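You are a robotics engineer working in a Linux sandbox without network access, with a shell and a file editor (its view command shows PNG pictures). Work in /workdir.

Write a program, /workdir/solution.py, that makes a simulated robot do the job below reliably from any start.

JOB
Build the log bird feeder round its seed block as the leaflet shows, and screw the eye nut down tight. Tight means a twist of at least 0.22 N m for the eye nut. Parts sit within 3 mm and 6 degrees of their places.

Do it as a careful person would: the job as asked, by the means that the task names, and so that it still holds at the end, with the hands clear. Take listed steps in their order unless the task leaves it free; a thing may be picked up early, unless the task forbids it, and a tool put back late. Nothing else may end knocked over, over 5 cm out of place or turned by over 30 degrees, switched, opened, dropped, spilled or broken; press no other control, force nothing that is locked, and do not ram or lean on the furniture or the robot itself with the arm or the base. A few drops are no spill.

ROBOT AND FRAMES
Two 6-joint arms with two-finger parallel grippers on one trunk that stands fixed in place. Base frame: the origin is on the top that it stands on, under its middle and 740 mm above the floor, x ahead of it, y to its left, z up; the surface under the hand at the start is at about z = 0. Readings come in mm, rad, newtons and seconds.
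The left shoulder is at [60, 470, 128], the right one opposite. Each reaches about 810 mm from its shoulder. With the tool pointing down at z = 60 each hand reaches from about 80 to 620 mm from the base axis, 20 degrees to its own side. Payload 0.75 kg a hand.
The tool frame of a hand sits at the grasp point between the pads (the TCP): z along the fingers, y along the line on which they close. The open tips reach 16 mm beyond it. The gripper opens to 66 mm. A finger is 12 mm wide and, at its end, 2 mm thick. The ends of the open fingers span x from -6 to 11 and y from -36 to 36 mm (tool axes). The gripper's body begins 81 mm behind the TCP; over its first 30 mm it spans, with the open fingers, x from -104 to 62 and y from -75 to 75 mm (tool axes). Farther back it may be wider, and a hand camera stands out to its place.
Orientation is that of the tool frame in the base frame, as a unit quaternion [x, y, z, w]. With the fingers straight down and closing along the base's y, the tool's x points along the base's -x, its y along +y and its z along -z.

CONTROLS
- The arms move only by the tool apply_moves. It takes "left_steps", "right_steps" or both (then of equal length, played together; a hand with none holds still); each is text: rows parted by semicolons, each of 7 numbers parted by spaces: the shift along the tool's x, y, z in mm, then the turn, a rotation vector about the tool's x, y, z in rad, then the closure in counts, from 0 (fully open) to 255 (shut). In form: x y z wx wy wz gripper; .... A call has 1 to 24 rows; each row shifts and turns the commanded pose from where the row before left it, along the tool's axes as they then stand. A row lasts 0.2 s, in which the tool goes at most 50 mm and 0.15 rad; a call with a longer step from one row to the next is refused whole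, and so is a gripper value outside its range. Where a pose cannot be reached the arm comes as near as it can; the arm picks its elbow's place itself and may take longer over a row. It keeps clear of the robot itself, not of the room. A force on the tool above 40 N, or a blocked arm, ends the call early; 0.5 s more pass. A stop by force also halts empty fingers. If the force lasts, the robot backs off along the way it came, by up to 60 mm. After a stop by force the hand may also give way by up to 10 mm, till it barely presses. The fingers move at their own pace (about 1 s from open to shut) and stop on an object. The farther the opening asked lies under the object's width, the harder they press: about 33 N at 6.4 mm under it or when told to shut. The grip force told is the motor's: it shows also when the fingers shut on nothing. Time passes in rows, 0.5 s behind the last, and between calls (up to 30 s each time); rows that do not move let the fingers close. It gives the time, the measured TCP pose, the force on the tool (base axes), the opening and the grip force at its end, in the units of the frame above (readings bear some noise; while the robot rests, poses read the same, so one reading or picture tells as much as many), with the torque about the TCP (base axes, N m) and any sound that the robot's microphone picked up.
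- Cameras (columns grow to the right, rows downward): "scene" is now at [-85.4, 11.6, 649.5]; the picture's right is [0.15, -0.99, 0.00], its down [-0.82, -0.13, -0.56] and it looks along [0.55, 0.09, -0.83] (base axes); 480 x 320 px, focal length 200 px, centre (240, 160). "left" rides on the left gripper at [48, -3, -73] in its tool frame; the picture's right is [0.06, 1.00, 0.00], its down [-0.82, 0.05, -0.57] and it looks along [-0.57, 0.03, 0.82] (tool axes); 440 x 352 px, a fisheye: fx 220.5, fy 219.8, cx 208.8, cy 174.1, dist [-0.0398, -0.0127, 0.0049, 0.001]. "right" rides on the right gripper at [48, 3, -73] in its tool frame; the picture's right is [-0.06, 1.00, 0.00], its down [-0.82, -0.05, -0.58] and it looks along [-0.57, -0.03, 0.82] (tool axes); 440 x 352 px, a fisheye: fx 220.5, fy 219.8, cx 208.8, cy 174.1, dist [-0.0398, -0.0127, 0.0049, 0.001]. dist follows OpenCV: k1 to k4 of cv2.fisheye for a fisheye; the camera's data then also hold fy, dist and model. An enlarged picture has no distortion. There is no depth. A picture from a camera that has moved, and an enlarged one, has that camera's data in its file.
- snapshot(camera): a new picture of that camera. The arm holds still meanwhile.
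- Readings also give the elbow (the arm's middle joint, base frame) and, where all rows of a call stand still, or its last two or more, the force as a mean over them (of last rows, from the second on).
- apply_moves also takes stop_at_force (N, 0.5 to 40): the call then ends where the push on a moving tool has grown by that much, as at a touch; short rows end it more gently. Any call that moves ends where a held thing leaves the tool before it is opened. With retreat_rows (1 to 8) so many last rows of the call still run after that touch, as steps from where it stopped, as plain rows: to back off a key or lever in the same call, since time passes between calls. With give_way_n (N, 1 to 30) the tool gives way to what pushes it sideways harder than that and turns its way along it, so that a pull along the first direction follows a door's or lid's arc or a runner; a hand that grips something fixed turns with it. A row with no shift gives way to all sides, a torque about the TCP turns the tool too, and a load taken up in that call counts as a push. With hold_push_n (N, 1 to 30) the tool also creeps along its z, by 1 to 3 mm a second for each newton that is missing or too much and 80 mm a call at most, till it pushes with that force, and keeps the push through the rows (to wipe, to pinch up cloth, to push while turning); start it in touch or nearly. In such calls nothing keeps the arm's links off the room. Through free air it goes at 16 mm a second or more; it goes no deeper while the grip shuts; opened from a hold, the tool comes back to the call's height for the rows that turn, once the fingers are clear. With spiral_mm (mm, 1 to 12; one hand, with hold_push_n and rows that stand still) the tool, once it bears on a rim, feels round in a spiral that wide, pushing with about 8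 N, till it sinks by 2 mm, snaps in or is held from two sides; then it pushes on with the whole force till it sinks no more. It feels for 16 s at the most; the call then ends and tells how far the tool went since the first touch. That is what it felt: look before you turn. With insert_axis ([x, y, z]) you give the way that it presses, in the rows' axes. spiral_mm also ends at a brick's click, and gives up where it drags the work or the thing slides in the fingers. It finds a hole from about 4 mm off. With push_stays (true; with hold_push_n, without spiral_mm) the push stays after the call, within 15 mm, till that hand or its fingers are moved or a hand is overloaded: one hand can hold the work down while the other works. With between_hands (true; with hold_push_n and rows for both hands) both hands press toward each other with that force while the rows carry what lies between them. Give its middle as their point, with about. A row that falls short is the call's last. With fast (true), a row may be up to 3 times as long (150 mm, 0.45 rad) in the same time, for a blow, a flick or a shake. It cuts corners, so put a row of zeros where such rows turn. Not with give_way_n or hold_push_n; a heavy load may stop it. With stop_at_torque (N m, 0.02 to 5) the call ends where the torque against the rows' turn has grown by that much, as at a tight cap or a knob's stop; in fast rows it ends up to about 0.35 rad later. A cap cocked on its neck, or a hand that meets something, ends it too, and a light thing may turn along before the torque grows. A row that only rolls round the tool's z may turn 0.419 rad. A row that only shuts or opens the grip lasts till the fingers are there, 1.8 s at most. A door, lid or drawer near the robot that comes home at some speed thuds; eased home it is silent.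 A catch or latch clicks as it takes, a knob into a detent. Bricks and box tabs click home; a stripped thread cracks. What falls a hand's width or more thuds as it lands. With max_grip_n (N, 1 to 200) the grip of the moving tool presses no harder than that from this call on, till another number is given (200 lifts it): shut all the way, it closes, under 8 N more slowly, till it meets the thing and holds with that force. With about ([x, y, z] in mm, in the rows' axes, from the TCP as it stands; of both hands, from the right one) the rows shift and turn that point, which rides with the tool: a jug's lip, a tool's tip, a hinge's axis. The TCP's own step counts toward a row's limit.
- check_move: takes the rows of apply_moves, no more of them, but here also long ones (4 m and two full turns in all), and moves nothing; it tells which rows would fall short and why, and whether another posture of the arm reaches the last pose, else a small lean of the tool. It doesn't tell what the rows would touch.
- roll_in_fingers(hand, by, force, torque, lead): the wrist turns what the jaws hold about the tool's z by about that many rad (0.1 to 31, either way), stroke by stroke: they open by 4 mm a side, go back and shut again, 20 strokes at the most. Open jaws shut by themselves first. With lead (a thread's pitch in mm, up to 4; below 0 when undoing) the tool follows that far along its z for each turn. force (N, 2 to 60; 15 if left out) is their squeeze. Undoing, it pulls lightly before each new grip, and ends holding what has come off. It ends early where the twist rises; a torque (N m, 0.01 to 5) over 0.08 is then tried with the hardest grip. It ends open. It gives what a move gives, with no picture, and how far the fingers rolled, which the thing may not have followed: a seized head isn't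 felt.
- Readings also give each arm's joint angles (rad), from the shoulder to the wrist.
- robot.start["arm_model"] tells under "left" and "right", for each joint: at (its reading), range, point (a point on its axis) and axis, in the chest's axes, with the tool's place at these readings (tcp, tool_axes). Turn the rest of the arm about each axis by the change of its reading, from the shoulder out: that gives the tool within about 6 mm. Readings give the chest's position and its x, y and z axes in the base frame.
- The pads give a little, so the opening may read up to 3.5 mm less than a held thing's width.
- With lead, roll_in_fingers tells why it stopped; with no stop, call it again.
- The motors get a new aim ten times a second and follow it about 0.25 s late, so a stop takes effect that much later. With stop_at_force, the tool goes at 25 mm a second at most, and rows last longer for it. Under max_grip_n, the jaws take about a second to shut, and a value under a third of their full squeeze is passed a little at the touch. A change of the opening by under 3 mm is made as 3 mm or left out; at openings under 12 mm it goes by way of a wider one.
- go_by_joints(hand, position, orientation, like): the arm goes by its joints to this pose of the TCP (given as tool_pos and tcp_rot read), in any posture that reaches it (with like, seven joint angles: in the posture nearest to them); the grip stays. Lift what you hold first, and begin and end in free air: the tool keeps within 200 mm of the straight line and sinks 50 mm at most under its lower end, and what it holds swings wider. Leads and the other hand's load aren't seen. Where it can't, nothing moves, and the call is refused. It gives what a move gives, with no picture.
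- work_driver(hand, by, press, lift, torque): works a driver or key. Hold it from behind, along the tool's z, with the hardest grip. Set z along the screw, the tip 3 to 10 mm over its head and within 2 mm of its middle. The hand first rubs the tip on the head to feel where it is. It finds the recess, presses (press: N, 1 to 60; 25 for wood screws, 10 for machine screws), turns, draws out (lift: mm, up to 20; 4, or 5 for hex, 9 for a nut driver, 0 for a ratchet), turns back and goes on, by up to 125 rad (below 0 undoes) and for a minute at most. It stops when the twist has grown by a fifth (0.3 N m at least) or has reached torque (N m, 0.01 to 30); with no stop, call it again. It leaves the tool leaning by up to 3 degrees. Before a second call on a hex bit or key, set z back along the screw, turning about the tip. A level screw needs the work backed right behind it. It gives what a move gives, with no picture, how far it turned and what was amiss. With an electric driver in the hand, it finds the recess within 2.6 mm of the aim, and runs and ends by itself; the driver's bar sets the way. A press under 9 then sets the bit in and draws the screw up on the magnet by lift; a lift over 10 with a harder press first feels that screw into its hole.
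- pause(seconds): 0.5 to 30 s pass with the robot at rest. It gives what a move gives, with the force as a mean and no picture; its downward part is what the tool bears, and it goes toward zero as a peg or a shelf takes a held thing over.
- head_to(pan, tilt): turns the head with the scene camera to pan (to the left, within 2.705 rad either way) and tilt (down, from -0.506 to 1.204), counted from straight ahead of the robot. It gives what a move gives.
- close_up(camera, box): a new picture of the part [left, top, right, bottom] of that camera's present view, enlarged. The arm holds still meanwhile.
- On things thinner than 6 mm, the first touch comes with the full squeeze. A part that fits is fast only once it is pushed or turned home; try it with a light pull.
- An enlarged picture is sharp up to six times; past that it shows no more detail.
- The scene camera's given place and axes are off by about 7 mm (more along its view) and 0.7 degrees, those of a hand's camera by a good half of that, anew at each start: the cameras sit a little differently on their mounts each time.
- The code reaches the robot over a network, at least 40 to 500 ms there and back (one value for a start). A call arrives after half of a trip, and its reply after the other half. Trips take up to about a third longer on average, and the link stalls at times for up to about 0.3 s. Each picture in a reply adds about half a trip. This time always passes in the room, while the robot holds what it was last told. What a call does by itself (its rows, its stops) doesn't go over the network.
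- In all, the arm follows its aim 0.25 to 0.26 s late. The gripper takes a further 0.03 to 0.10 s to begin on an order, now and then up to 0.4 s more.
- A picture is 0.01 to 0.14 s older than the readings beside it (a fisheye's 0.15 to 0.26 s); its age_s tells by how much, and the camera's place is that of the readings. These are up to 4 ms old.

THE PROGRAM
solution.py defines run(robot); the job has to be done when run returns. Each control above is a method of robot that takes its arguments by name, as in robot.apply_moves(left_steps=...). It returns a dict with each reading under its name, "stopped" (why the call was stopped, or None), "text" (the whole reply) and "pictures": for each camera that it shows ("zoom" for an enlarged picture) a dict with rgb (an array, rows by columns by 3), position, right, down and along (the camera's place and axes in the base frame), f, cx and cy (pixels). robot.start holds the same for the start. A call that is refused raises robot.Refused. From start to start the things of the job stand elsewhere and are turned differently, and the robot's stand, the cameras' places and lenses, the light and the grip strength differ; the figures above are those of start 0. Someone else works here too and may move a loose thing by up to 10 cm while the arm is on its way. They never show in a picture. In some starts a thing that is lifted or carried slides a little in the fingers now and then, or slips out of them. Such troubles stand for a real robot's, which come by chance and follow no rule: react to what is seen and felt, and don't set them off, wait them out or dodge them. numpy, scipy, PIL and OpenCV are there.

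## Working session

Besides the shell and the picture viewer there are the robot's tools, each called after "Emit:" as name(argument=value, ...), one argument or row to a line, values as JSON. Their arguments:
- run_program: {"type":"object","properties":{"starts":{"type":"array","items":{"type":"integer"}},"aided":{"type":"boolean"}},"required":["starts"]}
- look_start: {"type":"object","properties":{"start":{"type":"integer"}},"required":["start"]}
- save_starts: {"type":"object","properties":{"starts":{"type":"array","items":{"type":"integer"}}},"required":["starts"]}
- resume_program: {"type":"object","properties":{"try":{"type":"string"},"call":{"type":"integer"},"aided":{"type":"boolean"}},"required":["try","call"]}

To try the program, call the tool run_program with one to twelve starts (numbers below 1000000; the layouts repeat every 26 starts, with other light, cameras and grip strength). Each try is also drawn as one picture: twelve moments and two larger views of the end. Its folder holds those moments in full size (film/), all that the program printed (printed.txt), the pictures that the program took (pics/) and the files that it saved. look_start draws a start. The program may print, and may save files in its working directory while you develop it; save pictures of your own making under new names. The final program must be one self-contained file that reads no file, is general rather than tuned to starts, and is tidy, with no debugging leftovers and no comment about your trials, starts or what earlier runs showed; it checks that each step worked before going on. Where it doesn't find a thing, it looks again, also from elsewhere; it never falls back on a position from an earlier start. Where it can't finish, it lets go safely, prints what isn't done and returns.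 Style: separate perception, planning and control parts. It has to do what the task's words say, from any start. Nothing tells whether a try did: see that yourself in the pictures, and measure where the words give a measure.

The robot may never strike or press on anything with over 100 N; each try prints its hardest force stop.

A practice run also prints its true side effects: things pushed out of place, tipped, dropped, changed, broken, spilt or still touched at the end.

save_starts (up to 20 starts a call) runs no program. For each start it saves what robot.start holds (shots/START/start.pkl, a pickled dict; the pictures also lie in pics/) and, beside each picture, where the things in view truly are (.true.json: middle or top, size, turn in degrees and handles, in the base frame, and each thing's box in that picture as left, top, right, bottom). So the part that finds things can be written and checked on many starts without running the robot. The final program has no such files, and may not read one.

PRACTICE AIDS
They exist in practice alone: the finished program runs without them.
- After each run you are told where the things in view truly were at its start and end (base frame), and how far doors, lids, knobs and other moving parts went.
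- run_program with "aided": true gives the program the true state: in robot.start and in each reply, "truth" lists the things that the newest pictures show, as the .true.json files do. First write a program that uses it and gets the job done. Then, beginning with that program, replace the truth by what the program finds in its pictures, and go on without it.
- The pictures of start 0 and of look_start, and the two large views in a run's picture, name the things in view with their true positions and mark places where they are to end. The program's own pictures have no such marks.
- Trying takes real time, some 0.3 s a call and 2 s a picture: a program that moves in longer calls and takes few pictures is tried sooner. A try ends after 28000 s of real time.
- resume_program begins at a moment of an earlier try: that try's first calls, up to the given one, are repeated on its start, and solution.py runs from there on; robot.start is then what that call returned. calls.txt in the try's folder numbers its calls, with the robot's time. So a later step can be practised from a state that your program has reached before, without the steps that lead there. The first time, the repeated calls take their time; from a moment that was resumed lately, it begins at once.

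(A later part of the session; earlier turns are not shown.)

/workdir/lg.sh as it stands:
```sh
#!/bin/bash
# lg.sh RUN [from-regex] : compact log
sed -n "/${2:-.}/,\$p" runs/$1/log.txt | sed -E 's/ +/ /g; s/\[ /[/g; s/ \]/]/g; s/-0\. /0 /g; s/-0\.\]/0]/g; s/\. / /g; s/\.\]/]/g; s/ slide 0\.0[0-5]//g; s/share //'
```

View /workdir/m.png

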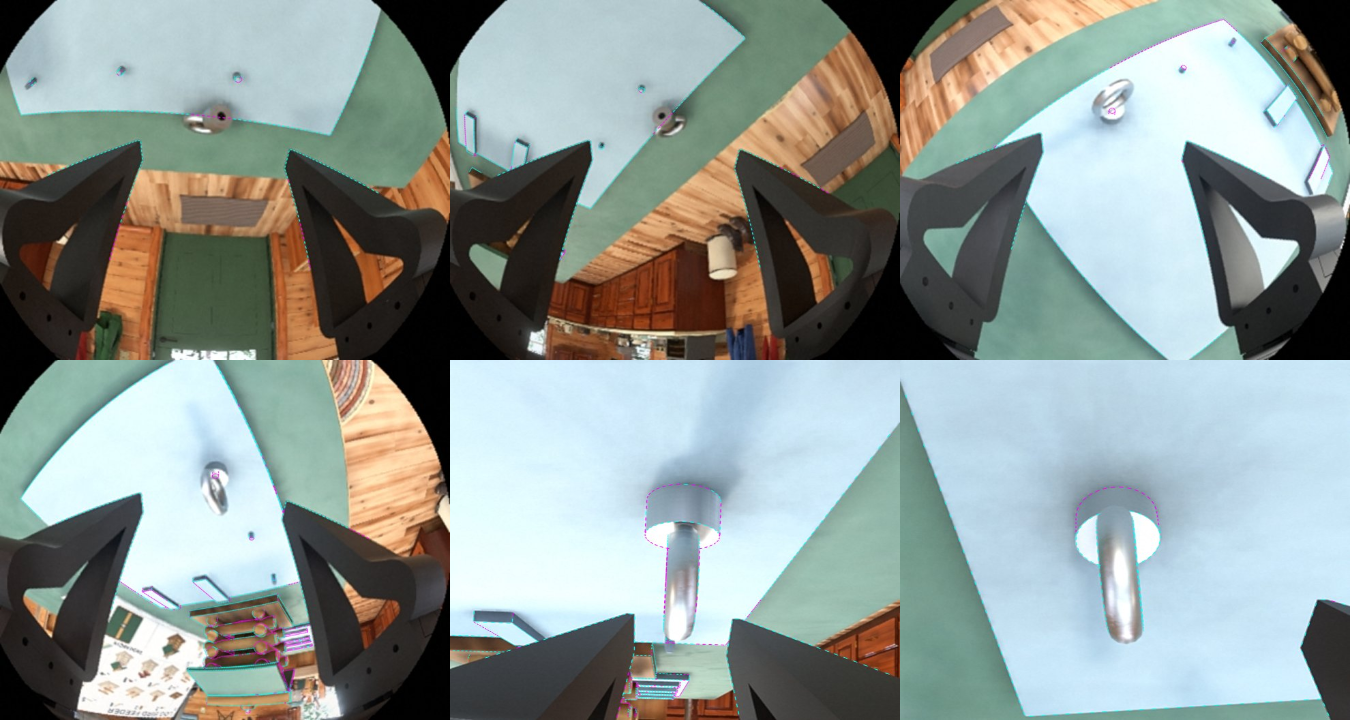

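```bash
cd /workdir; ./lg.sh 042_start91 'take eye' | cut -c1-170 | grep -v "^rack\|^CP\|^survey\|misfit align\|no free" | sed -E 's/ fl \[[^]]*\]//; s/hand \[[^]]*\] //' | grep -v "^ L1[6-9][0-9].*T none *$" | head -34; echo; ./lg.sh 042_start86 'take eye' | cut -c1-200 | grep -v "^rack\|^CP\|^survey\|no place" | sed -n '6,34p' | sed -E 's/hand \[[^]]*\] //'
```

```text
take eye nut cost 1.9 left [583.2 384.1 10.8 -91.4 0.2 -0.2] [583.7 398.3 44.6 -91.1 -49.8 179.7] w 7.0
 L145 c793 l 0.75/1725 0.72/779 tgt [-0.3 0.2 1.4 -0.6 0 0] Terr [-1.3 1.8 -0.9] yaw 1 tilt 0/0
 grip left 5.6 18.2
 L146 c802 l 0.63/3676 0.57/88 held [0 -0.1 0 -0.1 0 -0.4] T none slide 0.14[4 0.6 -15.7 -0.9 5.9 0] BEST [0 0 0 0 0 0.1] 0.5
 L147 c805 l 0.56/2187 0.57/37 0.37/471 held [1.5 0.2 12.6 0.1 16.1 1.6] tgt [0.3 0.7 0 0 0 0.1] Terr [0 0 -0.1] yaw 0 tilt 
 L148 c807 l 0.61/2015 0.25/19 0.61/301 held [-1.9 0 -7 -0.3 -5.4 0.1] tgt [-0.2 -0.1 0 0 0 -0.1] Terr [0 0 -0.1] yaw 0 t
 sighted [('roof', array([0.2, 1.3, 189.3, -89.8, -0.6, 0.1])), ('collar', array([0.2, 0.5, 188.3, 140.1, 0.9, -0.4]))]
 L149 c811 l 0.65/3430 0.51/259 held [-2.2 0.3 -0.6 1.1 4 -1.3] T none slide 0.12[11.5 1.9 -7.9 1 -5.9 0.1] BEST [-0.8 -
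 L150 c815 l 0.70/3530 0.69/226 held [1.1 0.2 -0.8 0.1 -0.6 -0.4] T none slide 0.12[7.8 0.9 -14.7 0.8 -5.9 0.1] BEST [0.1 
 L151 c828 l 0.69/3515 0.64/229 held [1.9 0 0.2 0.1 -2.9 0.4] T none
 L152 c837 l 0.65/3582 0.57/313 held [0.6 0.1 -0.6 -0.2 -0.2 -0.1] T none
 L153 c848 l 0.66/3563 0.67/347 held [1.9 0 -2.8 -0.6 0.4 0.4] Terr [0.1 -0.3 1.6] yaw 0 tilt 0/7 slide 0.09[-1.2 -0.4 -1
 misfit enter [[-0.4, 0.3, 3.4]]
 dip 8.4 moved [-0.1 -2.7 -2.8]
 L154 c859 l 0.66/3691 0.66/436 held [0.9 -0.3 -1.4 1.4 0.3 -1.3] T none slide 0.08[7 1 -13.5 0 0 0] BEST [0.2 0.1 0.9 0.
 misfit enter [[0.1, -1.9, 2.7]]
 dip -2.3 moved [0.5 -0.6 2.9]
 L155 c864 l 0.65/3793 0.72/487 held [1 -0.4 0.3 0.6 0.6 0.2] T none slide 0.08[-2.1 -0.5 -17.2 -1.4 11.9 -0.2] BEST [0.1 0.1 
 L156 c872 l 0.64/3849 0.66/484 held [0.1 0 0.1 0 0.8 0] Terr [1 -0.7 2.2] yaw 0 tilt 1/1 slide 0.07[-1.7 -0.5 -13 -1.4 11.9 -0.3] BEST
 L157 c884 l 0.66/3813 0.69/427 held [0.7 0.6 -0.9 -1.7 0.6 0.7] Terr [-0.1 0.1 1.7] yaw 1 tilt 1/2 slide 0.12[-4.1 -0.9 -14.8 -1.
 L158 c894 l 0.67/3760 0.70/450 held [0 0.1 -0.1 -0.1 -0.3 -0.1] Terr [0.1 -0.4 2.7] yaw 0 tilt 0/1 slide 0.06[0 -0.1 -15.4 -1.8 1
 L159 c902 l 0.66/3821 0.73/462 held [0.1 0 -0.3 -0.1 0.3 0.3] T none slide 0.06[4.7 0.6 -11.4 0 0 0] BEST [0 0 0.1 0 -0.1 0] 0.
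 misfit enter [[-0.5, 0.6, 3.1]]
 dip 8.1 moved [0.6 -0.2 -3.5]
 L160 c906 l 0.66/3773 0.68/468 held [-0.1 0.1 0.2 0 -0.3 -0.1] Terr [0.5 -0.1 2.2] yaw 1 tilt 1/0 slide 0.07[0.1 0.1 -15.
 misfit enter [[0.6, 0.2, 0.1]]
 dip -4.9 moved [0 0 0]
 L161 c911 l 0.66/3788 0.67/482 held [0 0 0 -0.1 0.2 0] T none slide 0.10[0.1 -0.1 -15.4 -1.8 11.9 -0.1] BEST [0 0 0 0 0 0] 0.68
 misfit enter [[0.2, 1.4, 3.4]]
 dip 8.4 moved [0.8 -2 -3.4]
 L162 c915 l 0.66/3781 0.70/475 held [0 -0.1 -0.2 0.4 0.1 -0.5] Terr [0.9 -0.2 2.4] yaw 0 tilt 1/0 slide 0.06[4.2 0.6 -15.6 0
 misfit enter [[1.1, -0.0, 0.3]]
 dip -4.7 moved [-0.2 1 5.8]
 L163 c919 l 0.69/2397 0.00/0 0.77/451 held [0.1 -0.1 0.1 0 0.6 0] tgt [-0.4 0 0 0 0 0] Terr [0 0 -0.1] yaw 0 tilt 0/0 slide 

 -> []
explore eye nut [597.7 382.4 18] left [585.8 400.7 81 120.3 14.1 -178.7]
 L119 c622 l 0.84/494 fl [0 0 0] 
 -> []
explore eye nut [596 381.1 20] left [539.9 431.7 120.4 -40.6 -45.3 -178.9]
 L120 c627 l 0.81/1154 fl [-0.3 0.5 0.1] 
 L121 c630 l 0.67/2355 0.51/1021 tgt [-0.4 0.6 1.9 4.1 0.1 -3.3] fl [-0.2 0.2 0] T none slide 0.10[4.7 -1.6 0 0 0 -6] BEST [-0.1 0.1 0.4 0 0.1 0] 0.51
 -> [(array([582.1, 396.9, 23.2, 42.2, -0.5, 101]), np.True_)]
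take eye nut cost 10.1 left [582.1 396.9 23.2 42.2 -0.5 101] [588 390.3 31.8 132.2 -7 179.5] w 18.0
 L122 c635 l 0.60/1569 0.48/1113 tgt [-0.2 0 0.5 -0.2 0.4 0.1] fl [0 0 0] T none
 grip left 17.1 18.8
 L123 c643 l 0.53/4263 0.57/411 held [0.9 -0.5 0 -0.4 2.2 1] fl [0.8 -1 -0.2] T none slide 0.22[-2.4 5.2 10.4 11 4.8 0.2] BEST [-0.2 0 0 0.6 0 0] 0.55
 L124 c646 l 0.65/1343 0.37/99 0.45/440 held [0.9 -0.8 -1.4 0.1 0.6 -1] tgt [1.7 -0.9 0 0 0 0.6] fl [1.7 -0.9 0.6] Terr [0 0 -0.1] yaw 0 tilt 0/0 slide 0.25[9.6 -22.2 26 -16.
 L125 c648 l 0.63/1365 0.45/99 0.45/451 held [0.5 0 -0.8 -0.1 0.4 -0.4] tgt [0.1 -0.7 0 0 0 0.2] fl [0.1 -0.7 0.2] Terr [0 0 -0.1] yaw 0 tilt 0/0 slide 0.25[9.7 -22.4 25.7 -16.6 -7 
 sighted [('roof', array([-2 , -1 , 190.4, -90.3, -0.5, -0.6])), ('collar', array([0.4, 0 , 190.4, 90.4, -0.1, 0.3]))]
 L126 c652 l 0.53/3841 0.53/863 held [0.6 -0.1 -1 1.7 0.3 0.3] fl [-1.3 1.4 -0.8] T none slide 0.17[5.9 -14 17.9 -11 -4.8 -0.2] BEST [0.1 -0.1 0.1 -0.1 0.1 -0.5] 0.55
 misfit align [[1.2, -0.5, 3.5]]
 L127 c659 l 0.56/3855 0.54/864 held [-0.1 0.1 0 2 -0.1 -0.6] fl [-1.6 0.4 0] T none slide 0.14[-5.4 11.9 -1.9 5.5 2.5 0] BEST [0.1 -0.2 0.2 -0.1 0 -0.5] 0.55
 misfit align [[0.8, -0.1, 2.7]]
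 L128 c665 l 0.55/3869 0.54/880 held [0.3 0 -0.5 0.9 0.1 0.4] fl [0.2 -0.3 -0.1] T none slide 0.13[-5.2 10.4 1.2 10.8 5.3 0.1] BEST [-0.1 -0.1 0 0.1 -0.2 0.2] 0.55
 misfit align [[-1.5, 0.7, 2.5]]
 L129 c670 l 0.57/3839 0.53/871 held [-0.1 0 0.2 0.1 -0.1 -0.7] fl [-0.9 0.1 -0.1] T none slide 0.09[7.1 -13.5 17.8 -10.7 -5.5 0.1] BEST [0 -0.2 0.2 -0.2 0.1 0.1] 0.55
 misfit align [[-0.2, -0.9, 3.2]]
 L130 c679 l 0.57/3868 0.53/887 held [-0.1 0 0.1 -0.2 0 0.2] fl [-0.4 0 0] T none slide 0.14[-7.9 15.4 -2.4 10.7 5.5 0.1] BEST [0.3 -0.4 0.4 -0.2 0 0.1] 0.55
 misfit align [[-0.1, -0.6, 4.0]]
 misfit enter [[0.1, 0.4, 2.7]]
 dip 7.7 moved [0.4 -0.5 -3.1]
 L131 c689 l 0.56/3743 0.51/826 held [0.4 0 -0.8 -0.3 1.2 -0.3] fl [-1.6 0.1 -0.1] T none slide 0.13[0.3 -0.7 3.5 -5.3 -2.7 0] BEST [0.1 0.1 0 0.2 -0.1 0.3] 0.51
 misfit enter [[1.6, 0.5, -1.1]]
```

```bash
cd /workdir; ./lg.sh 042_start86 'L131 ' | cut -c1-130 | grep -v "^rack\|^CP\|^survey\|no place" | sed -n '3,12p' | sed -E 's/hand \[[^]]*\] //'; python3 - <<'EOF'
import cv2,numpy as np
fs=['042_start91/L147_0','042_start91/L147_1','042_start91/L160_1','042_start86/L124_1','042_start86/L130_1','042_start86/L131_1']
ims=[cv2.resize(cv2.imread(f'runs/{f}.jpg'),(450,360) if f[-1]=='0' else (450,450)) for f in fs]
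ims=[np.pad(i,((0,450-i.shape[0]),(0,0),(0,0))) for i in ims]
cv2.imwrite('m.png',np.vstack([np.hstack(ims[:3]),np.hstack(ims[3:])]))
EOF
```

```text
 dip -8.0 moved [-1.4 0.6 4.9]
 L132 c694 l 0.54/4607 0.54/421 held [-0.1 -0.2 0.3 0 -0.9 0.6] fl [2.9 0.2 -0.1] T none slide 0.18[
 L133 c697 l 0.63/1349 0.55/106 0.46/484 held [-2.4 -0.4 -24.6 0 48.2 0.2] tgt [-1.9 3.3 0 0 0 -2] fl [-1
 L134 c699 l 0.74/1118 0.80/105 0.62/251 held [0.1 -0.1 -0.2 -0.1 0.1 0] tgt [-1.2 -0.7 0 0 0 0.8] fl [-1.2 
 sighted [('roof', array([-2.3, -1.2, 188.6, -90.6, -0.6, -1.2])), ('collar', array([-0.9, -1.3, 188.2, 90.4, -0.3, 0.2]))]
 L135 c703 l 0.16/1575 0.36/105 held [0 0 0 0 0 0] fl [0 0 0] T none 
PRINT c703 Trouble: the left camera does not show things where they should be
PRINT c765 Not done Still to be put in place: 1 x eye nut; then the eye nut has to be tightened.
PRINT c765 t 1118 real 2158
```

View /workdir/m.png

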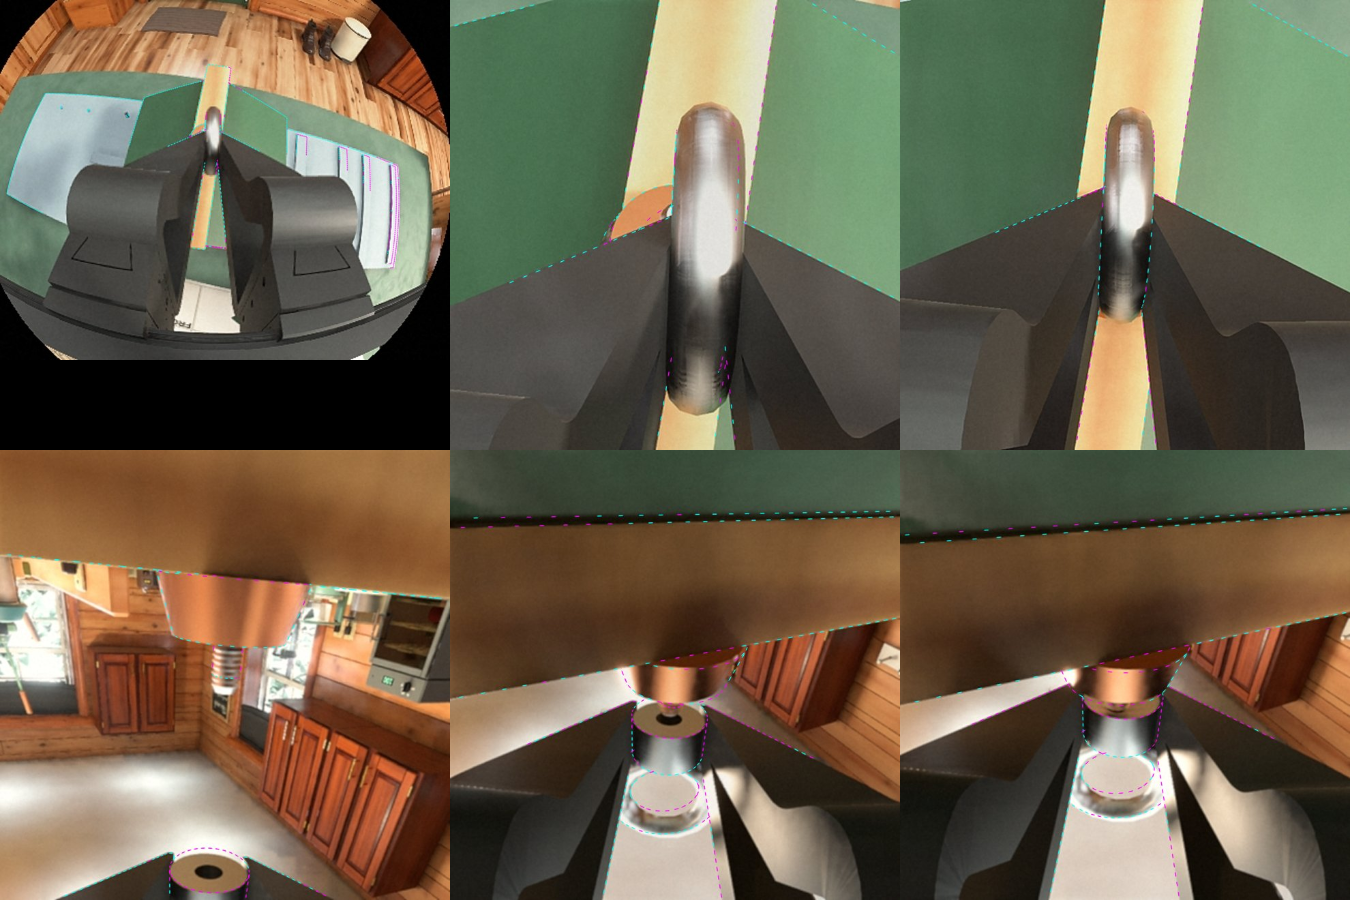

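```bash
cd /workdir && ls && wc -l src/*.py
```

```text
build.py
dev.py
dimfit.py
exp
found.pkl
groups.pkl
groups2.pkl
groups3.pkl
kin.py
layouts.py
lg.sh
m.png
m0.png
m1.png
m2.png
mock.py
mockall.sh
mont.py
off.py
pics
recs.pkl
rep.py
runs
shots
solution.py
src
src_041
src_042
src_ctx5
src_ctx7
start0
summ.py
t1.py
t10.py
t11.py
t12.py
t13.py
t14.py
t15.py
t16.py
t17.py
t18.py
t19.py
t2.py
t20.py
t21.py
t22.py
t23.py
t24.py
t25.py
t26.py
t27.py
t28.py
t29.py
t3.py
t30.py
t31.py
t32.py
t33.py
t34.py
t35.py
t4.py
t5.py
t6.py
t7.py
t8.py
t9.py
   271 src/a_geometry.py
   158 src/b_shapes.py
   131 src/b_tkinds.py
   376 src/c_vision.py
   216 src/d_search.py
    68 src/f_kinematics.py
   449 src/g_planning.py
   307 src/h_control.py
   243 src/i_looks.py
   317 src/j_hands.py
   212 src/k_job.py
  2748 total
```

```bash
cd /workdir && cat src/k_job.py
```

```text
# ======================================================================================
# The job
# ======================================================================================

class Job:
    """Works through the leaflet's steps by what is known of the world, and recovers from troubles."""

    TRIES, STROKES = 12, 70

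    def __init__(self, robot):
        self.rig, self.world = Rig(robot), World()
        self.eyes = Eyes(self.rig, self.world)
        self.hands = Hands(self.rig, self.world, self.eyes)
        self.tries, self.relaid = collections.Counter(), collections.Counter()
        self.upset, self.tight_strokes = False, 0

    def stage(self):
        """How many seats are still empty."""
        return sum(len(seats) for _, seats in self.world.open_steps())

    def holder(self):
        return next((arm for arm in self.rig.arms if arm.held), None)

    def done(self):
        """The nut is tight down on the collar; if it stands higher, it has to feel tight twice."""
        if self.stage() or not self.tight_strokes:
            return False
        return self.tight_strokes > 1 or self.world.of(NUT)[0].local[2, 3] < NUT_DOWN + 3

    def work(self):
        while not self.done() and self.tries[self.stage()] < (self.TRIES if self.stage() else self.STROKES):
            self.tries[self.stage()] += 1
            self.attempt(self.advance)

    def attempt(self, action, *arguments):
        """Do something; a trouble is told and noted, for the next round to deal with."""
        try:
            action(*arguments)
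        except (Trouble, ValueError) as trouble:
            print(f'Trouble: {trouble}')
            self.upset = True
            if isinstance(trouble, Slip) and trouble.arm.held:
                self.hands.lose(trouble.arm)

    def advance(self):
        """Put the next part in its place, or give the nut a stroke."""
        world = self.world
        if world.floor is None:
            self.begin()
        if self.upset:
            self.recover()
        if world.stale:
            self.survey()
        while not self.holder() and not all(part.sure for part in world.feeder()):
            self.check(next(part for part in world.feeder() if not part.sure))
        if not self.stage():
            self.tight_strokes = self.tight_strokes + 1 if self.hands.stroke(world.of(NUT)[0]) else 0
            return
        kind, seats = world.open_steps()[0]
        if self.holder() and (self.holder().held.kind is not kind or self.tries[self.stage()] % 3 == 0):
            self.set_aside(self.holder())
        seat = max(seats, key=lambda seat: self.planner(kind, seat).hardness) if len(seats) > 1 else seats[0]
        self.deliver(self.holder() or self.fetch(kind, seat), seat)

    def begin(self):
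        """Raise both hands out of the head camera's view, set up the cameras and find the parts."""
        for arm in self.rig.arms:
            if not arm.aim_known:
                arm.follow((arm.joints - 0.22 * np.eye(6)[1])[None], free=False)
                arm.renew_aim(self.hands.rest_pose(arm))
            self.eyes.calibrate_hand(arm)
        self.eyes.first_survey()
        for arm in self.rig.arms:
            side = np.sign(arm.link.shoulder[1])
            arm.travel(tool_at((400, side * 300, 230), -10, -side * 30), self.hands.space(arm))
            self.eyes.look(arm)

    def recover(self):
        """Get the hands clear. What they may have disturbed has to be looked at again."""
        world = self.world
        if not self.holder() and any(np.linalg.norm((arm.hand.position - world.floor.position)[:2]) < 150 for arm in self.rig.arms):
            world.doubt_top()
        self.upset, world.stale = False, True
        for arm in sorted(self.rig.arms, key=lambda arm: bool(arm.held)):
            self.hands.withdraw(arm)

    def survey(self):
        for arm in sorted(self.rig.arms, key=lambda arm: bool(arm.held)):
            self.hands.park(arm)
        self.eyes.survey()

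    def check(self, part):
        """Look at a part of the feeder from a few sides. If it lies askew it is laid again; if it has gone it is sought."""
        findings = []
        while len(findings) < 3 and not part.sure:
            arm = self.hands.view(part.middle, near(part.kind), part)
            findings.append(self.eyes.judge(arm, part) if arm else (0.4, part.local))
        share, found = max(findings, key=lambda finding: finding[0])
        if share < 0.4 and not part.sure:
            self.world.forget(part)
            self.world.doubt_top()
        elif not part.sure and part.kind is not NUT and self.relaid[self.stage()] < 2:
            self.relaid[self.stage()] += 1
            part.parent, part.local = None, self.world.floor.pose @ found
        part.sure = True

    def locate(self, kind):
        """Look about till a loose part of this kind is known, and all such have been seen well."""
        world, places = self.world, None
        for _ in range(30):
            doubtful = [part for part in world.loose(kind) if not part.sure]
            if doubtful:
                self.explore(kind, doubtful[0].middle, near(kind), doubtful[0])
            elif world.loose(kind):
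                return
            elif places is None:
                self.survey()
                places = search_places(world, kind)
            elif places:
                self.explore(kind, places.pop(0), 210.0)
        raise Trouble(f'no {kind.name} is to be found')

    def explore(self, kind, place, distance, part=None):
        arm = self.hands.view(place, distance, part)
        if arm:
            self.eyes.explore(arm, kind, place)
        elif part:
            self.world.forget(part)

    def planner(self, kind, seat):
        retry = max(self.tries[self.stage()] - 1, 0)
        return Planner(self.rig.arms, self.hands.obstacles(), kind, self.world.floor.pose @ seat, retry)

    def fetch(self, kind, seat):
        """Take up a part for this seat, first one that lies on the feeder; return the arm."""
        world = self.world
        self.locate(kind)
        parts = [part for part in world.loose(kind) if np.linalg.norm((part.middle - world.floor.position)[:2]) < 80]
        parts = parts or world.loose(kind)
        if kind is COLLAR and parts[0].pose[2, 2] > 0.9 and parts[0].position[2] < RAIL_TOP - 3:
            self.hands.perch(parts[0])
        planner = self.planner(kind, seat)
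        grip = planner.taking(parts) or planner.lifting(parts)
        if grip is None:
            parts[0].sure = False
            if self.tries[self.stage()] > 1:
                self.make_room(parts[0])
            raise Trouble(f'no hand can take the {kind.name}')
        self.hands.take(grip)
        return grip.arm

    def make_room(self, part):
        """Move the nearest of the loose parts round this one to somewhere else."""
        def gap(other):
            return other.shape.distance(carry(inverse(other.pose) @ part.pose, part.kind.dots)).min()

        for other in sorted((other for other in self.world.loose() if other is not part and gap(other) < 80), key=gap):
            grip = self.planner(other.kind, inverse(self.world.floor.pose) @ other.pose).lifting([other])
            if grip:
                self.hands.take(grip)
                self.set_aside(grip.arm, avoid=[elbow_room(part)])
                return

    def deliver(self, arm, seat):
        """Seat the held part, handing it over first where that helps; if it cannot be seated as it is held, lay it down."""
        kind = arm.held.kind
        planner = self.planner(kind, seat)
        cost, place = planner.held_seating(arm)
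        if cost > planner.HAND_OVER + planner.hardness:
            meeting = planner.meeting(arm, inverse(arm.held.local)[None], np.array([arm.width]), np.zeros(1))
            if meeting and meeting[2].cost < cost:
                self.hands.hand_over(arm, *meeting[1:])
                arm = meeting[2].arm
                cost, place = planner.held_seating(arm)
        if not np.isfinite(cost):
            self.set_aside(arm, planner)
            return
        self.hands.park(self.rig.other(arm))
        put = self.hands.start_nut if kind is NUT else self.hands.lay if kind.mouth is None else self.hands.thread
        put(arm, seat @ inverse(planner.seat) @ place)

    def set_aside(self, arm, planner=None, avoid=()):
        """Lay the held part down; given a planner, if possible so that there is a way from there to its seat."""
        kind = arm.held.kind
        places = resting_places(arm, self.world.table, [*self.hands.obstacles(), *avoid], self.hands.random)
        if not len(places):
            raise Trouble(f'there is no place to lay the {kind.name} down')
        self.hands.park(self.rig.other(arm))
        useful = (place for place in places if planner and planner.taking([Part(kind, place)]))
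        self.hands.put_down(arm, next(useful, places[0]))

    def finish(self):
        """Lay down what is still held, take the hands clear and tell how things stand."""
        for arm in self.rig.arms if self.world.floor else ():
            self.attempt(self.hands.withdraw, arm)
            for _ in range(3):
                if arm.held:
                    self.attempt(self.set_aside, arm)
            self.attempt(self.hands.park, arm)
        lacking = [f'{len(seats)} x {kind.name}' for kind, seats in self.world.open_steps()]
        if lacking:
            print('Not done. Still to be put in place: ' + ', '.join(lacking) + '; then the eye nut has to be tightened.')
        else:
            print('The feeder is built and the eye nut is tight.' if self.done() else 'Not done: the eye nut is not tight.')


def run(robot):
    job = Job(robot)
    try:
        job.work()
    finally:
        job.finish()
```

```bash
cd /workdir && cat src/j_hands.py
```

```text
# ======================================================================================
# Control: handling the parts
# ======================================================================================

HARDEST = 200.0
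TIGHT = 0.3


class Hands:
    """What the hands do with the parts, each step guided and checked by looks or by feel."""

    def __init__(self, rig, world, eyes):
        self.rig, self.world, self.eyes = rig, world, eyes
        self.gauges = {arm: TwistGauge() for arm in rig.arms}
        self.random = np.random.default_rng(0)

    def obstacles(self):
        """The surroundings, and the parts that no hand holds."""
        held = [arm.held for arm in self.rig.arms]
        return [body for body in (self.world.room, *self.world.parts) if body not in held]

    def space(self, arm):
        other = self.rig.other(arm)
        return Space(self.obstacles() + other.bodies + [other.held] * bool(other.held))

    @staticmethod
    def rest_pose(arm):
        return tool_at((300, np.sign(arm.link.shoulder[1]) * 480, 290))

    def park(self, arm):
        if apart(arm.hand.pose, self.rest_pose(arm))[0] > 40:
            arm.travel(self.rest_pose(arm), self.space(arm))

    def back_off(self, arm):
        arm.glide(arm.hand.pose @ shift(z=-BACK_OFF))

    def withdraw(self, arm):
        """Draw a hand straight out from among things: upward if it holds a part, else backward."""
        space = self.space(arm)
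        if not arm.held and arm.closure == SHUT:
            arm.spread(arm.opening + 12)
        for _ in range(10 if arm.held else 2):
            goal = shift(z=25) @ arm.hand.pose if arm.held else arm.hand.pose @ shift(z=-20)
            posture, cost = strain(arm.link, goal)
            now, then = clearance(arm.link, np.array([arm.joints, posture]), arm.opening, space, arm.load())
            if now > (6 if arm.held else 15) or then < min(now - 3, 0) or not np.isfinite(cost):
                return
            arm.glide(goal, pace=8.0, free=False)

    def view(self, place, distance, part=None):
        """Bring an empty hand's camera so near to a place, where perhaps a part lies; return the arm."""
        blockers = [body for body in self.obstacles() if body is not part]
        plan = plan_view(self.rig.arms, place, distance, Space(self.obstacles()), blockers, self.random)
        if plan is None:
            return None
        arm, goal = plan
        self.park(self.rig.other(arm))
        arm.travel(goal, self.space(arm))
        arm.spread(FULL_OPENING)
        return arm

    def approach(self, arm, station, **sights):
        """Go to a station near things; where the hand's place there is in doubt, look from farther back first."""
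        for back in (130.0, 70.0):
            doubt = arm.drift.doubt(arm.drift.posture(station))
            if np.sqrt(np.trace(doubt[:3, :3])) > back / 14:
                stops = [station @ shift(z=-back), shift(z=back / 2) @ station @ shift(z=-back / 2), shift(z=back) @ station]
                costs = stance_costs(arm.link, np.array([stops]), arm.opening, self.space(arm))
                if np.isfinite(costs.min()):
                    arm.travel(stops[np.argmin(costs)], self.space(arm))
                    self.eyes.look(arm, **sights)
        arm.travel(station, self.space(arm))

    def close_on(self, grip, helper=None, sink=0.0, force=None):
        """Bring the fingers round a part, guided by the hand's camera, and close them."""
        arm, part, tool = grip.arm, grip.part, grip.tool
        part.sure = False
        arm.spread(grip.width + (10 if helper else 12))
        self.approach(arm, part.pose @ tool @ shift(z=-BACK_OFF), helper=helper)
        for _ in range(3):
            close = (part.middle, 45.0) if part.kind in (COLLAR, NUT) else None
            if self.eyes.look(arm, part, close=close, helper=helper) < 0.45:
                raise Trouble(f'the {part.kind.name} is not where it was')
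            station = part.pose @ tool @ shift(z=-BACK_OFF)
            distance, angle = apart(station, arm.hand.pose)
            if distance < 7 and angle < 5:
                break
            arm.travel(station, self.space(arm))
        arm.glide(part.pose @ tool @ shift(z=-14), within=2.0)
        arm.glide(part.pose @ tool, within=1.3)
        if sink:
            arm.glide(shift(z=-sink) @ part.pose @ tool, pace=4.0, free=False)
        arm.squeeze(force or part.kind.squeeze)
        if abs(arm.opening + 1.5 - grip.width) > 4:
            raise Trouble(f'the fingers have not closed on the {part.kind.name}')
        part.attach(arm.hand)
        arm.held, arm.width, part.sure = part, grip.width, True

    def take(self, grip):
        arm = grip.arm
        self.park(self.rig.other(arm))
        self.close_on(grip, sink=3.0 * (grip.part.kind is COLLAR and grip.part.pose[2, 2] > 0))
        arm.glide(shift(z=25) @ arm.hand.pose)
        self.withdraw(arm)

    def leave(self, arm, parent, local, room):
        """Let go of the held part, which then has this pose, opening by so much; and back off."""
        part = arm.held
        part.parent, part.local = parent, local
        arm.let_go(room)
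        self.back_off(arm)
        return part

    def put_down(self, arm, place):
        """Lay the held part on a level top, in this pose."""
        place_in_air = shift(z=arm.held.kind.drop) @ place
        self.approach(arm, shift(z=25) @ place_in_air @ inverse(arm.held.local))
        with contextlib.suppress(Trouble):
            self.eyes.look(arm)
        arm.glide(shift(z=-3) @ place_in_air @ inverse(arm.held.local), pace=5.0, free=False)
        arm.held.sure = False
        self.leave(arm, None, place, 10)

    def pinch(self, grip):
        """Lift the collar by its cone, which slides out of a firm grip; a light one holds it, if not every time."""
        arm, collar = grip.arm, grip.part
        for _ in range(8):
            self.close_on(grip, sink=4.0, force=4.0)
            stood = collar.pose
            with contextlib.suppress(Slip):
                arm.glide(shift(z=13) @ arm.hand.pose, pace=3.0, free=False)
                if arm.opening > 24:
                    return
                arm.glide(stood @ inverse(collar.local), pace=3.0, free=False)
            collar.parent, collar.local, arm.held = None, stood, None
        raise Trouble('the collar slides out of the fingers')

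    def perch(self, collar):
        """Set the collar on a rail that is narrower than it, so that the fingers can reach past its rim."""
        plan = plan_perch(self.rig.arms, collar, rail_spots(self.world), Space(self.obstacles()))
        if plan is None:
            raise Trouble('there is no way to take the collar to a rail')
        grip, goal = plan
        arm = grip.arm
        self.park(self.rig.other(arm))
        self.pinch(grip)
        arm.travel(shift(z=10) @ goal, self.space(arm), pace=12.0)
        rail = min(self.world.of(PARTS_TRAY, RACK), key=lambda part: apart(part.pose, goal)[0])
        goal = inverse(rail.pose) @ goal
        self.eyes.look(arm, rail)
        arm.glide(rail.pose @ goal, pace=4.0, within=1.5)
        arm.glide(shift(z=-4) @ rail.pose @ goal, pace=3.0, free=False)
        self.leave(arm, None, pose((*collar.position[:2], RAIL_TOP)), 12)

    def hand_over(self, giver, place, grip):
        """Hold the part at this place in the air, and have the other hand take it."""
        self.park(grip.arm)
        giver.travel(place @ inverse(giver.held.local), self.space(giver))
        self.eyes.look(giver)
        self.close_on(grip._replace(part=giver.held), giver)
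        giver.let_go(10)
        self.back_off(giver)
        self.park(giver)

    def lose(self, arm):
        """Note that the held part has slipped: perhaps onto its seat, else to somewhere else."""
        part, arm.held, floor = arm.held, None, self.world.floor
        kind, seats = self.world.open_steps()[0]
        below = [seat for seat in seats if np.linalg.norm((part.pose - floor.pose @ seat)[:2, 3]) < 10]
        if below and kind is part.kind:
            part.parent, part.local, part.sure = floor, below[0], False
        else:
            self.world.forget(part)

    def hover(self, arm, seat, height):
        return shift(z=height) @ self.world.floor.pose @ seat @ inverse(arm.held.local)

    def misfit(self, arm, seat, marks):
        """How far the marks of the held part are from their places."""
        return carry(arm.held.pose, marks) - carry(self.world.floor.pose @ seat, marks)

    def align(self, arm, seat, height, marks, within, **sights):
        """Look and correct, till the marks of the held part are within so many mm of straight above their places."""
        for _ in range(5):
            self.eyes.look(arm, **sights)
            error = self.misfit(arm, seat, marks)
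            if np.linalg.norm(error[:, :2], axis=1).max() < within and np.abs(error[:, 2] - height).max() < 2.0:
                return
            arm.settle(self.hover(arm, seat, height), 0.7 * within, carry(arm.held.local, marks))

    def release(self, arm, seat, helper=None):
        """Leave the held part on its seat, and see whether it sits right."""
        arm.held.sure = False
        self.eyes.judge(helper or arm, self.leave(arm, self.world.floor, seat, 7))

    def lay(self, arm, seat):
        """Lay the held log or gable into the notches, and press it home before letting go."""
        marks = [(-NOTCH_AT, 0, 0), (NOTCH_AT, 0, 0)]
        self.approach(arm, self.hover(arm, seat, 25))
        self.eyes.look(arm)
        for _ in range(3):
            arm.glide(self.hover(arm, seat, 8))
            self.align(arm, seat, 8, marks, 1.2)
            arm.glide(self.hover(arm, seat, 0), pace=3.0, free=False)
            arm.bear_down(10.0)
            arm.bear_down(0.0)
            if self.misfit(arm, seat, marks)[:, 2].mean() < 1.2:
                break
        self.release(arm, seat)

    def watch(self, arm, seat):
        """Bring the other hand's camera to where it sees the held part come down on its seat; return that arm or None."""
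        helper, seated = self.rig.other(arm), self.hover(arm, seat, 0)
        stations = (arm.hand.pose, seated, seated @ shift(z=-BACK_OFF))
        busy = [body for station in stations for body in arm.bodies_at(station, arm.opening)]
        space, place = Space([*self.obstacles(), *busy, arm.held]), carry(self.world.floor.pose, 130 * Z)
        plan = plan_view([helper], place, 260.0, space, busy, self.random, slant=62.0)
        if plan:
            helper.travel(plan[1], self.space(helper))
            helper.spread(FULL_OPENING)
        return plan and helper

    def sight_rod(self, arm, above, rod):
        """From beside a station above it, look past the held part at the tip of the rod."""
        aside = np.maximum(arm.camera.pose[:3, 1], (-1, -1, 0))
        stations = np.array([shift(*(aside * distance)) @ above for distance in (25, 15, 0)])
        arm.glide(stations[np.argmax(np.isfinite(stance_costs(arm.link, stations[None], arm.opening, self.space(arm))))])
        for _ in range(2):
            self.eyes.look(arm, self.world.floor, close=(rod - 5 * Z, 35.0))

    def enter(self, arm, seat, depth):
        """Set the held part's hole on the tip of the rod, and lower it by about so much; return the arm that watches.

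        The roof hides the feeder from the hand that holds it, so the other hand watches. After
        two misses the aim is varied in a widening spiral.
        """
        kind, floor = arm.held.kind, self.world.floor
        top, mouth, rod = entry_height(kind, seat), [kind.mouth * Z], carry(floor.pose, ROD_TOP * Z)
        self.approach(arm, self.hover(arm, seat, top + 15))
        helper = self.watch(arm, seat) if kind is ROOF else None
        self.eyes.look(arm, helper=helper, head=(rod - 90 * Z, 150.0))
        close = {ROOF: (rod - 80 * Z, 125.0), COLLAR: (rod, 40.0), NUT: (rod, 40.0)}.get(kind)
        sights = dict(helper=helper, head=(rod - 20 * Z, 110.0), close=close)
        reach = rod - arm.link.shoulder
        lead = -3 * reach * (1, 1, 0) * reach[2] / (reach[:2] @ reach[:2])
        for attempt in range(8):
            if kind in (COLLAR, NUT) and attempt % 3 == 0:
                self.sight_rod(arm, self.hover(arm, seat, top + 15), rod)
            scatter = rotation(2.4 * attempt * Z)[0] * (attempt > 1) * (0.6 + 0.2 * attempt)
            aim = shift(*((lead + scatter) @ floor.pose[:3, :3])) @ seat
            arm.glide(self.hover(arm, aim, top + 3))
            self.align(arm, aim, top + 3, mouth, 0.5, **sights)
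            arm.dip(self.misfit(arm, seat, mouth)[0, 2] - top + depth + 3)
            self.eyes.look(arm, **sights)
            error = self.misfit(arm, seat, mouth)[0]
            if error[2] < top - depth / 2 and np.linalg.norm(error[:2]) < 5:
                return helper
            arm.dip(error[2] - top - 5)
        raise Trouble(f'the {kind.name} does not go over the rod')

    def thread(self, arm, seat):
        """Lower the held part down the rod onto its seat."""
        helper = self.enter(arm, seat, 6.0)
        top, drop = entry_height(arm.held.kind, seat), arm.held.kind.drop
        for height in np.linspace(top, 12, int(top / 50) + 1)[1:]:
            arm.glide(self.hover(arm, seat, height), pace=10.0, free=False)
            self.eyes.look(arm)
        arm.glide(self.hover(arm, seat, drop), pace=4.0, free=False)
        self.release(arm, seat, helper)

    def start_nut(self, arm, seat):
        """Set the nut on the rod and give it its first turn; a light pull then shows whether the thread has caught."""
        for _ in range(3):
            self.enter(arm, seat, 2.0)
            angles = np.arange(0, 2 * FIRST_TURN + 1, 3)
            arc = np.array([self.hover(arm, seat @ turn(Z, -angle), -5) for angle in angles])
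            costs = stance_costs(arm.link, np.array([arc, arc @ shift(z=-BACK_OFF)]), arm.width + 15, self.space(arm))
            arm.trace(arc[np.logical_and.accumulate((angles <= FIRST_TURN) | np.isfinite(costs))], free=False)
            height = arm.held.position[2]
            arm.dip(-8.0)
            if arm.held.position[2] < height + 3.5:
                arm.dip(0.0)
                self.leave_nut(arm, ROD_TOP - 2)
                return
        raise Trouble('the thread of the eye nut does not catch')

    def leave_nut(self, arm, height):
        floor = self.world.floor
        angle = heading((inverse(floor.pose) @ arm.held.pose)[:3, 0])
        self.leave(arm, floor, shift(z=height) @ turn(Z, angle), 15)

    def stroke(self, nut):
        """Turn the nut on by one hand's stroke, bearing down so that the feeder stays; tell whether it is tight."""
        plan = plan_stroke(self.rig.arms, nut, Space([body for body in self.obstacles() if body is not nut]))
        if plan is None:
            raise Trouble('no hand reaches the eye nut')
        grip, span = plan
        arm, gauge = grip.arm, self.gauges[grip.arm]
        self.park(self.rig.other(arm))
        self.close_on(grip, force=HARDEST)
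        start, axis, height = arm.hand.pose, pose(nut.position), (inverse(self.world.floor.pose) @ nut.pose)[2, 3]
        angle, twists = 0.0, [0.0, 0.0]
        try:
            while angle < span and min(twists[-2:]) < TIGHT:
                loaded = twists[-1] > TIGHT / 2
                step = (span - angle) / np.ceil((span - angle) / (12 if loaded else 26))
                arm.bear_down(30.0 if loaded else 20.0)
                arc = [axis @ turn(Z, -angle - part) @ inverse(axis) @ start for part in np.linspace(0, step, 8)[1:]]
                arm.trace(arc, pace=30.0, free=False)
                angle = round(angle + step, 3)
                twists.append(gauge.twist(arm.hand.pose, arm.torque))
            arm.bear_down(0.0)
        finally:
            self.leave_nut(arm, height - angle / 360)
        return min(twists[-2:]) >= TIGHT
```

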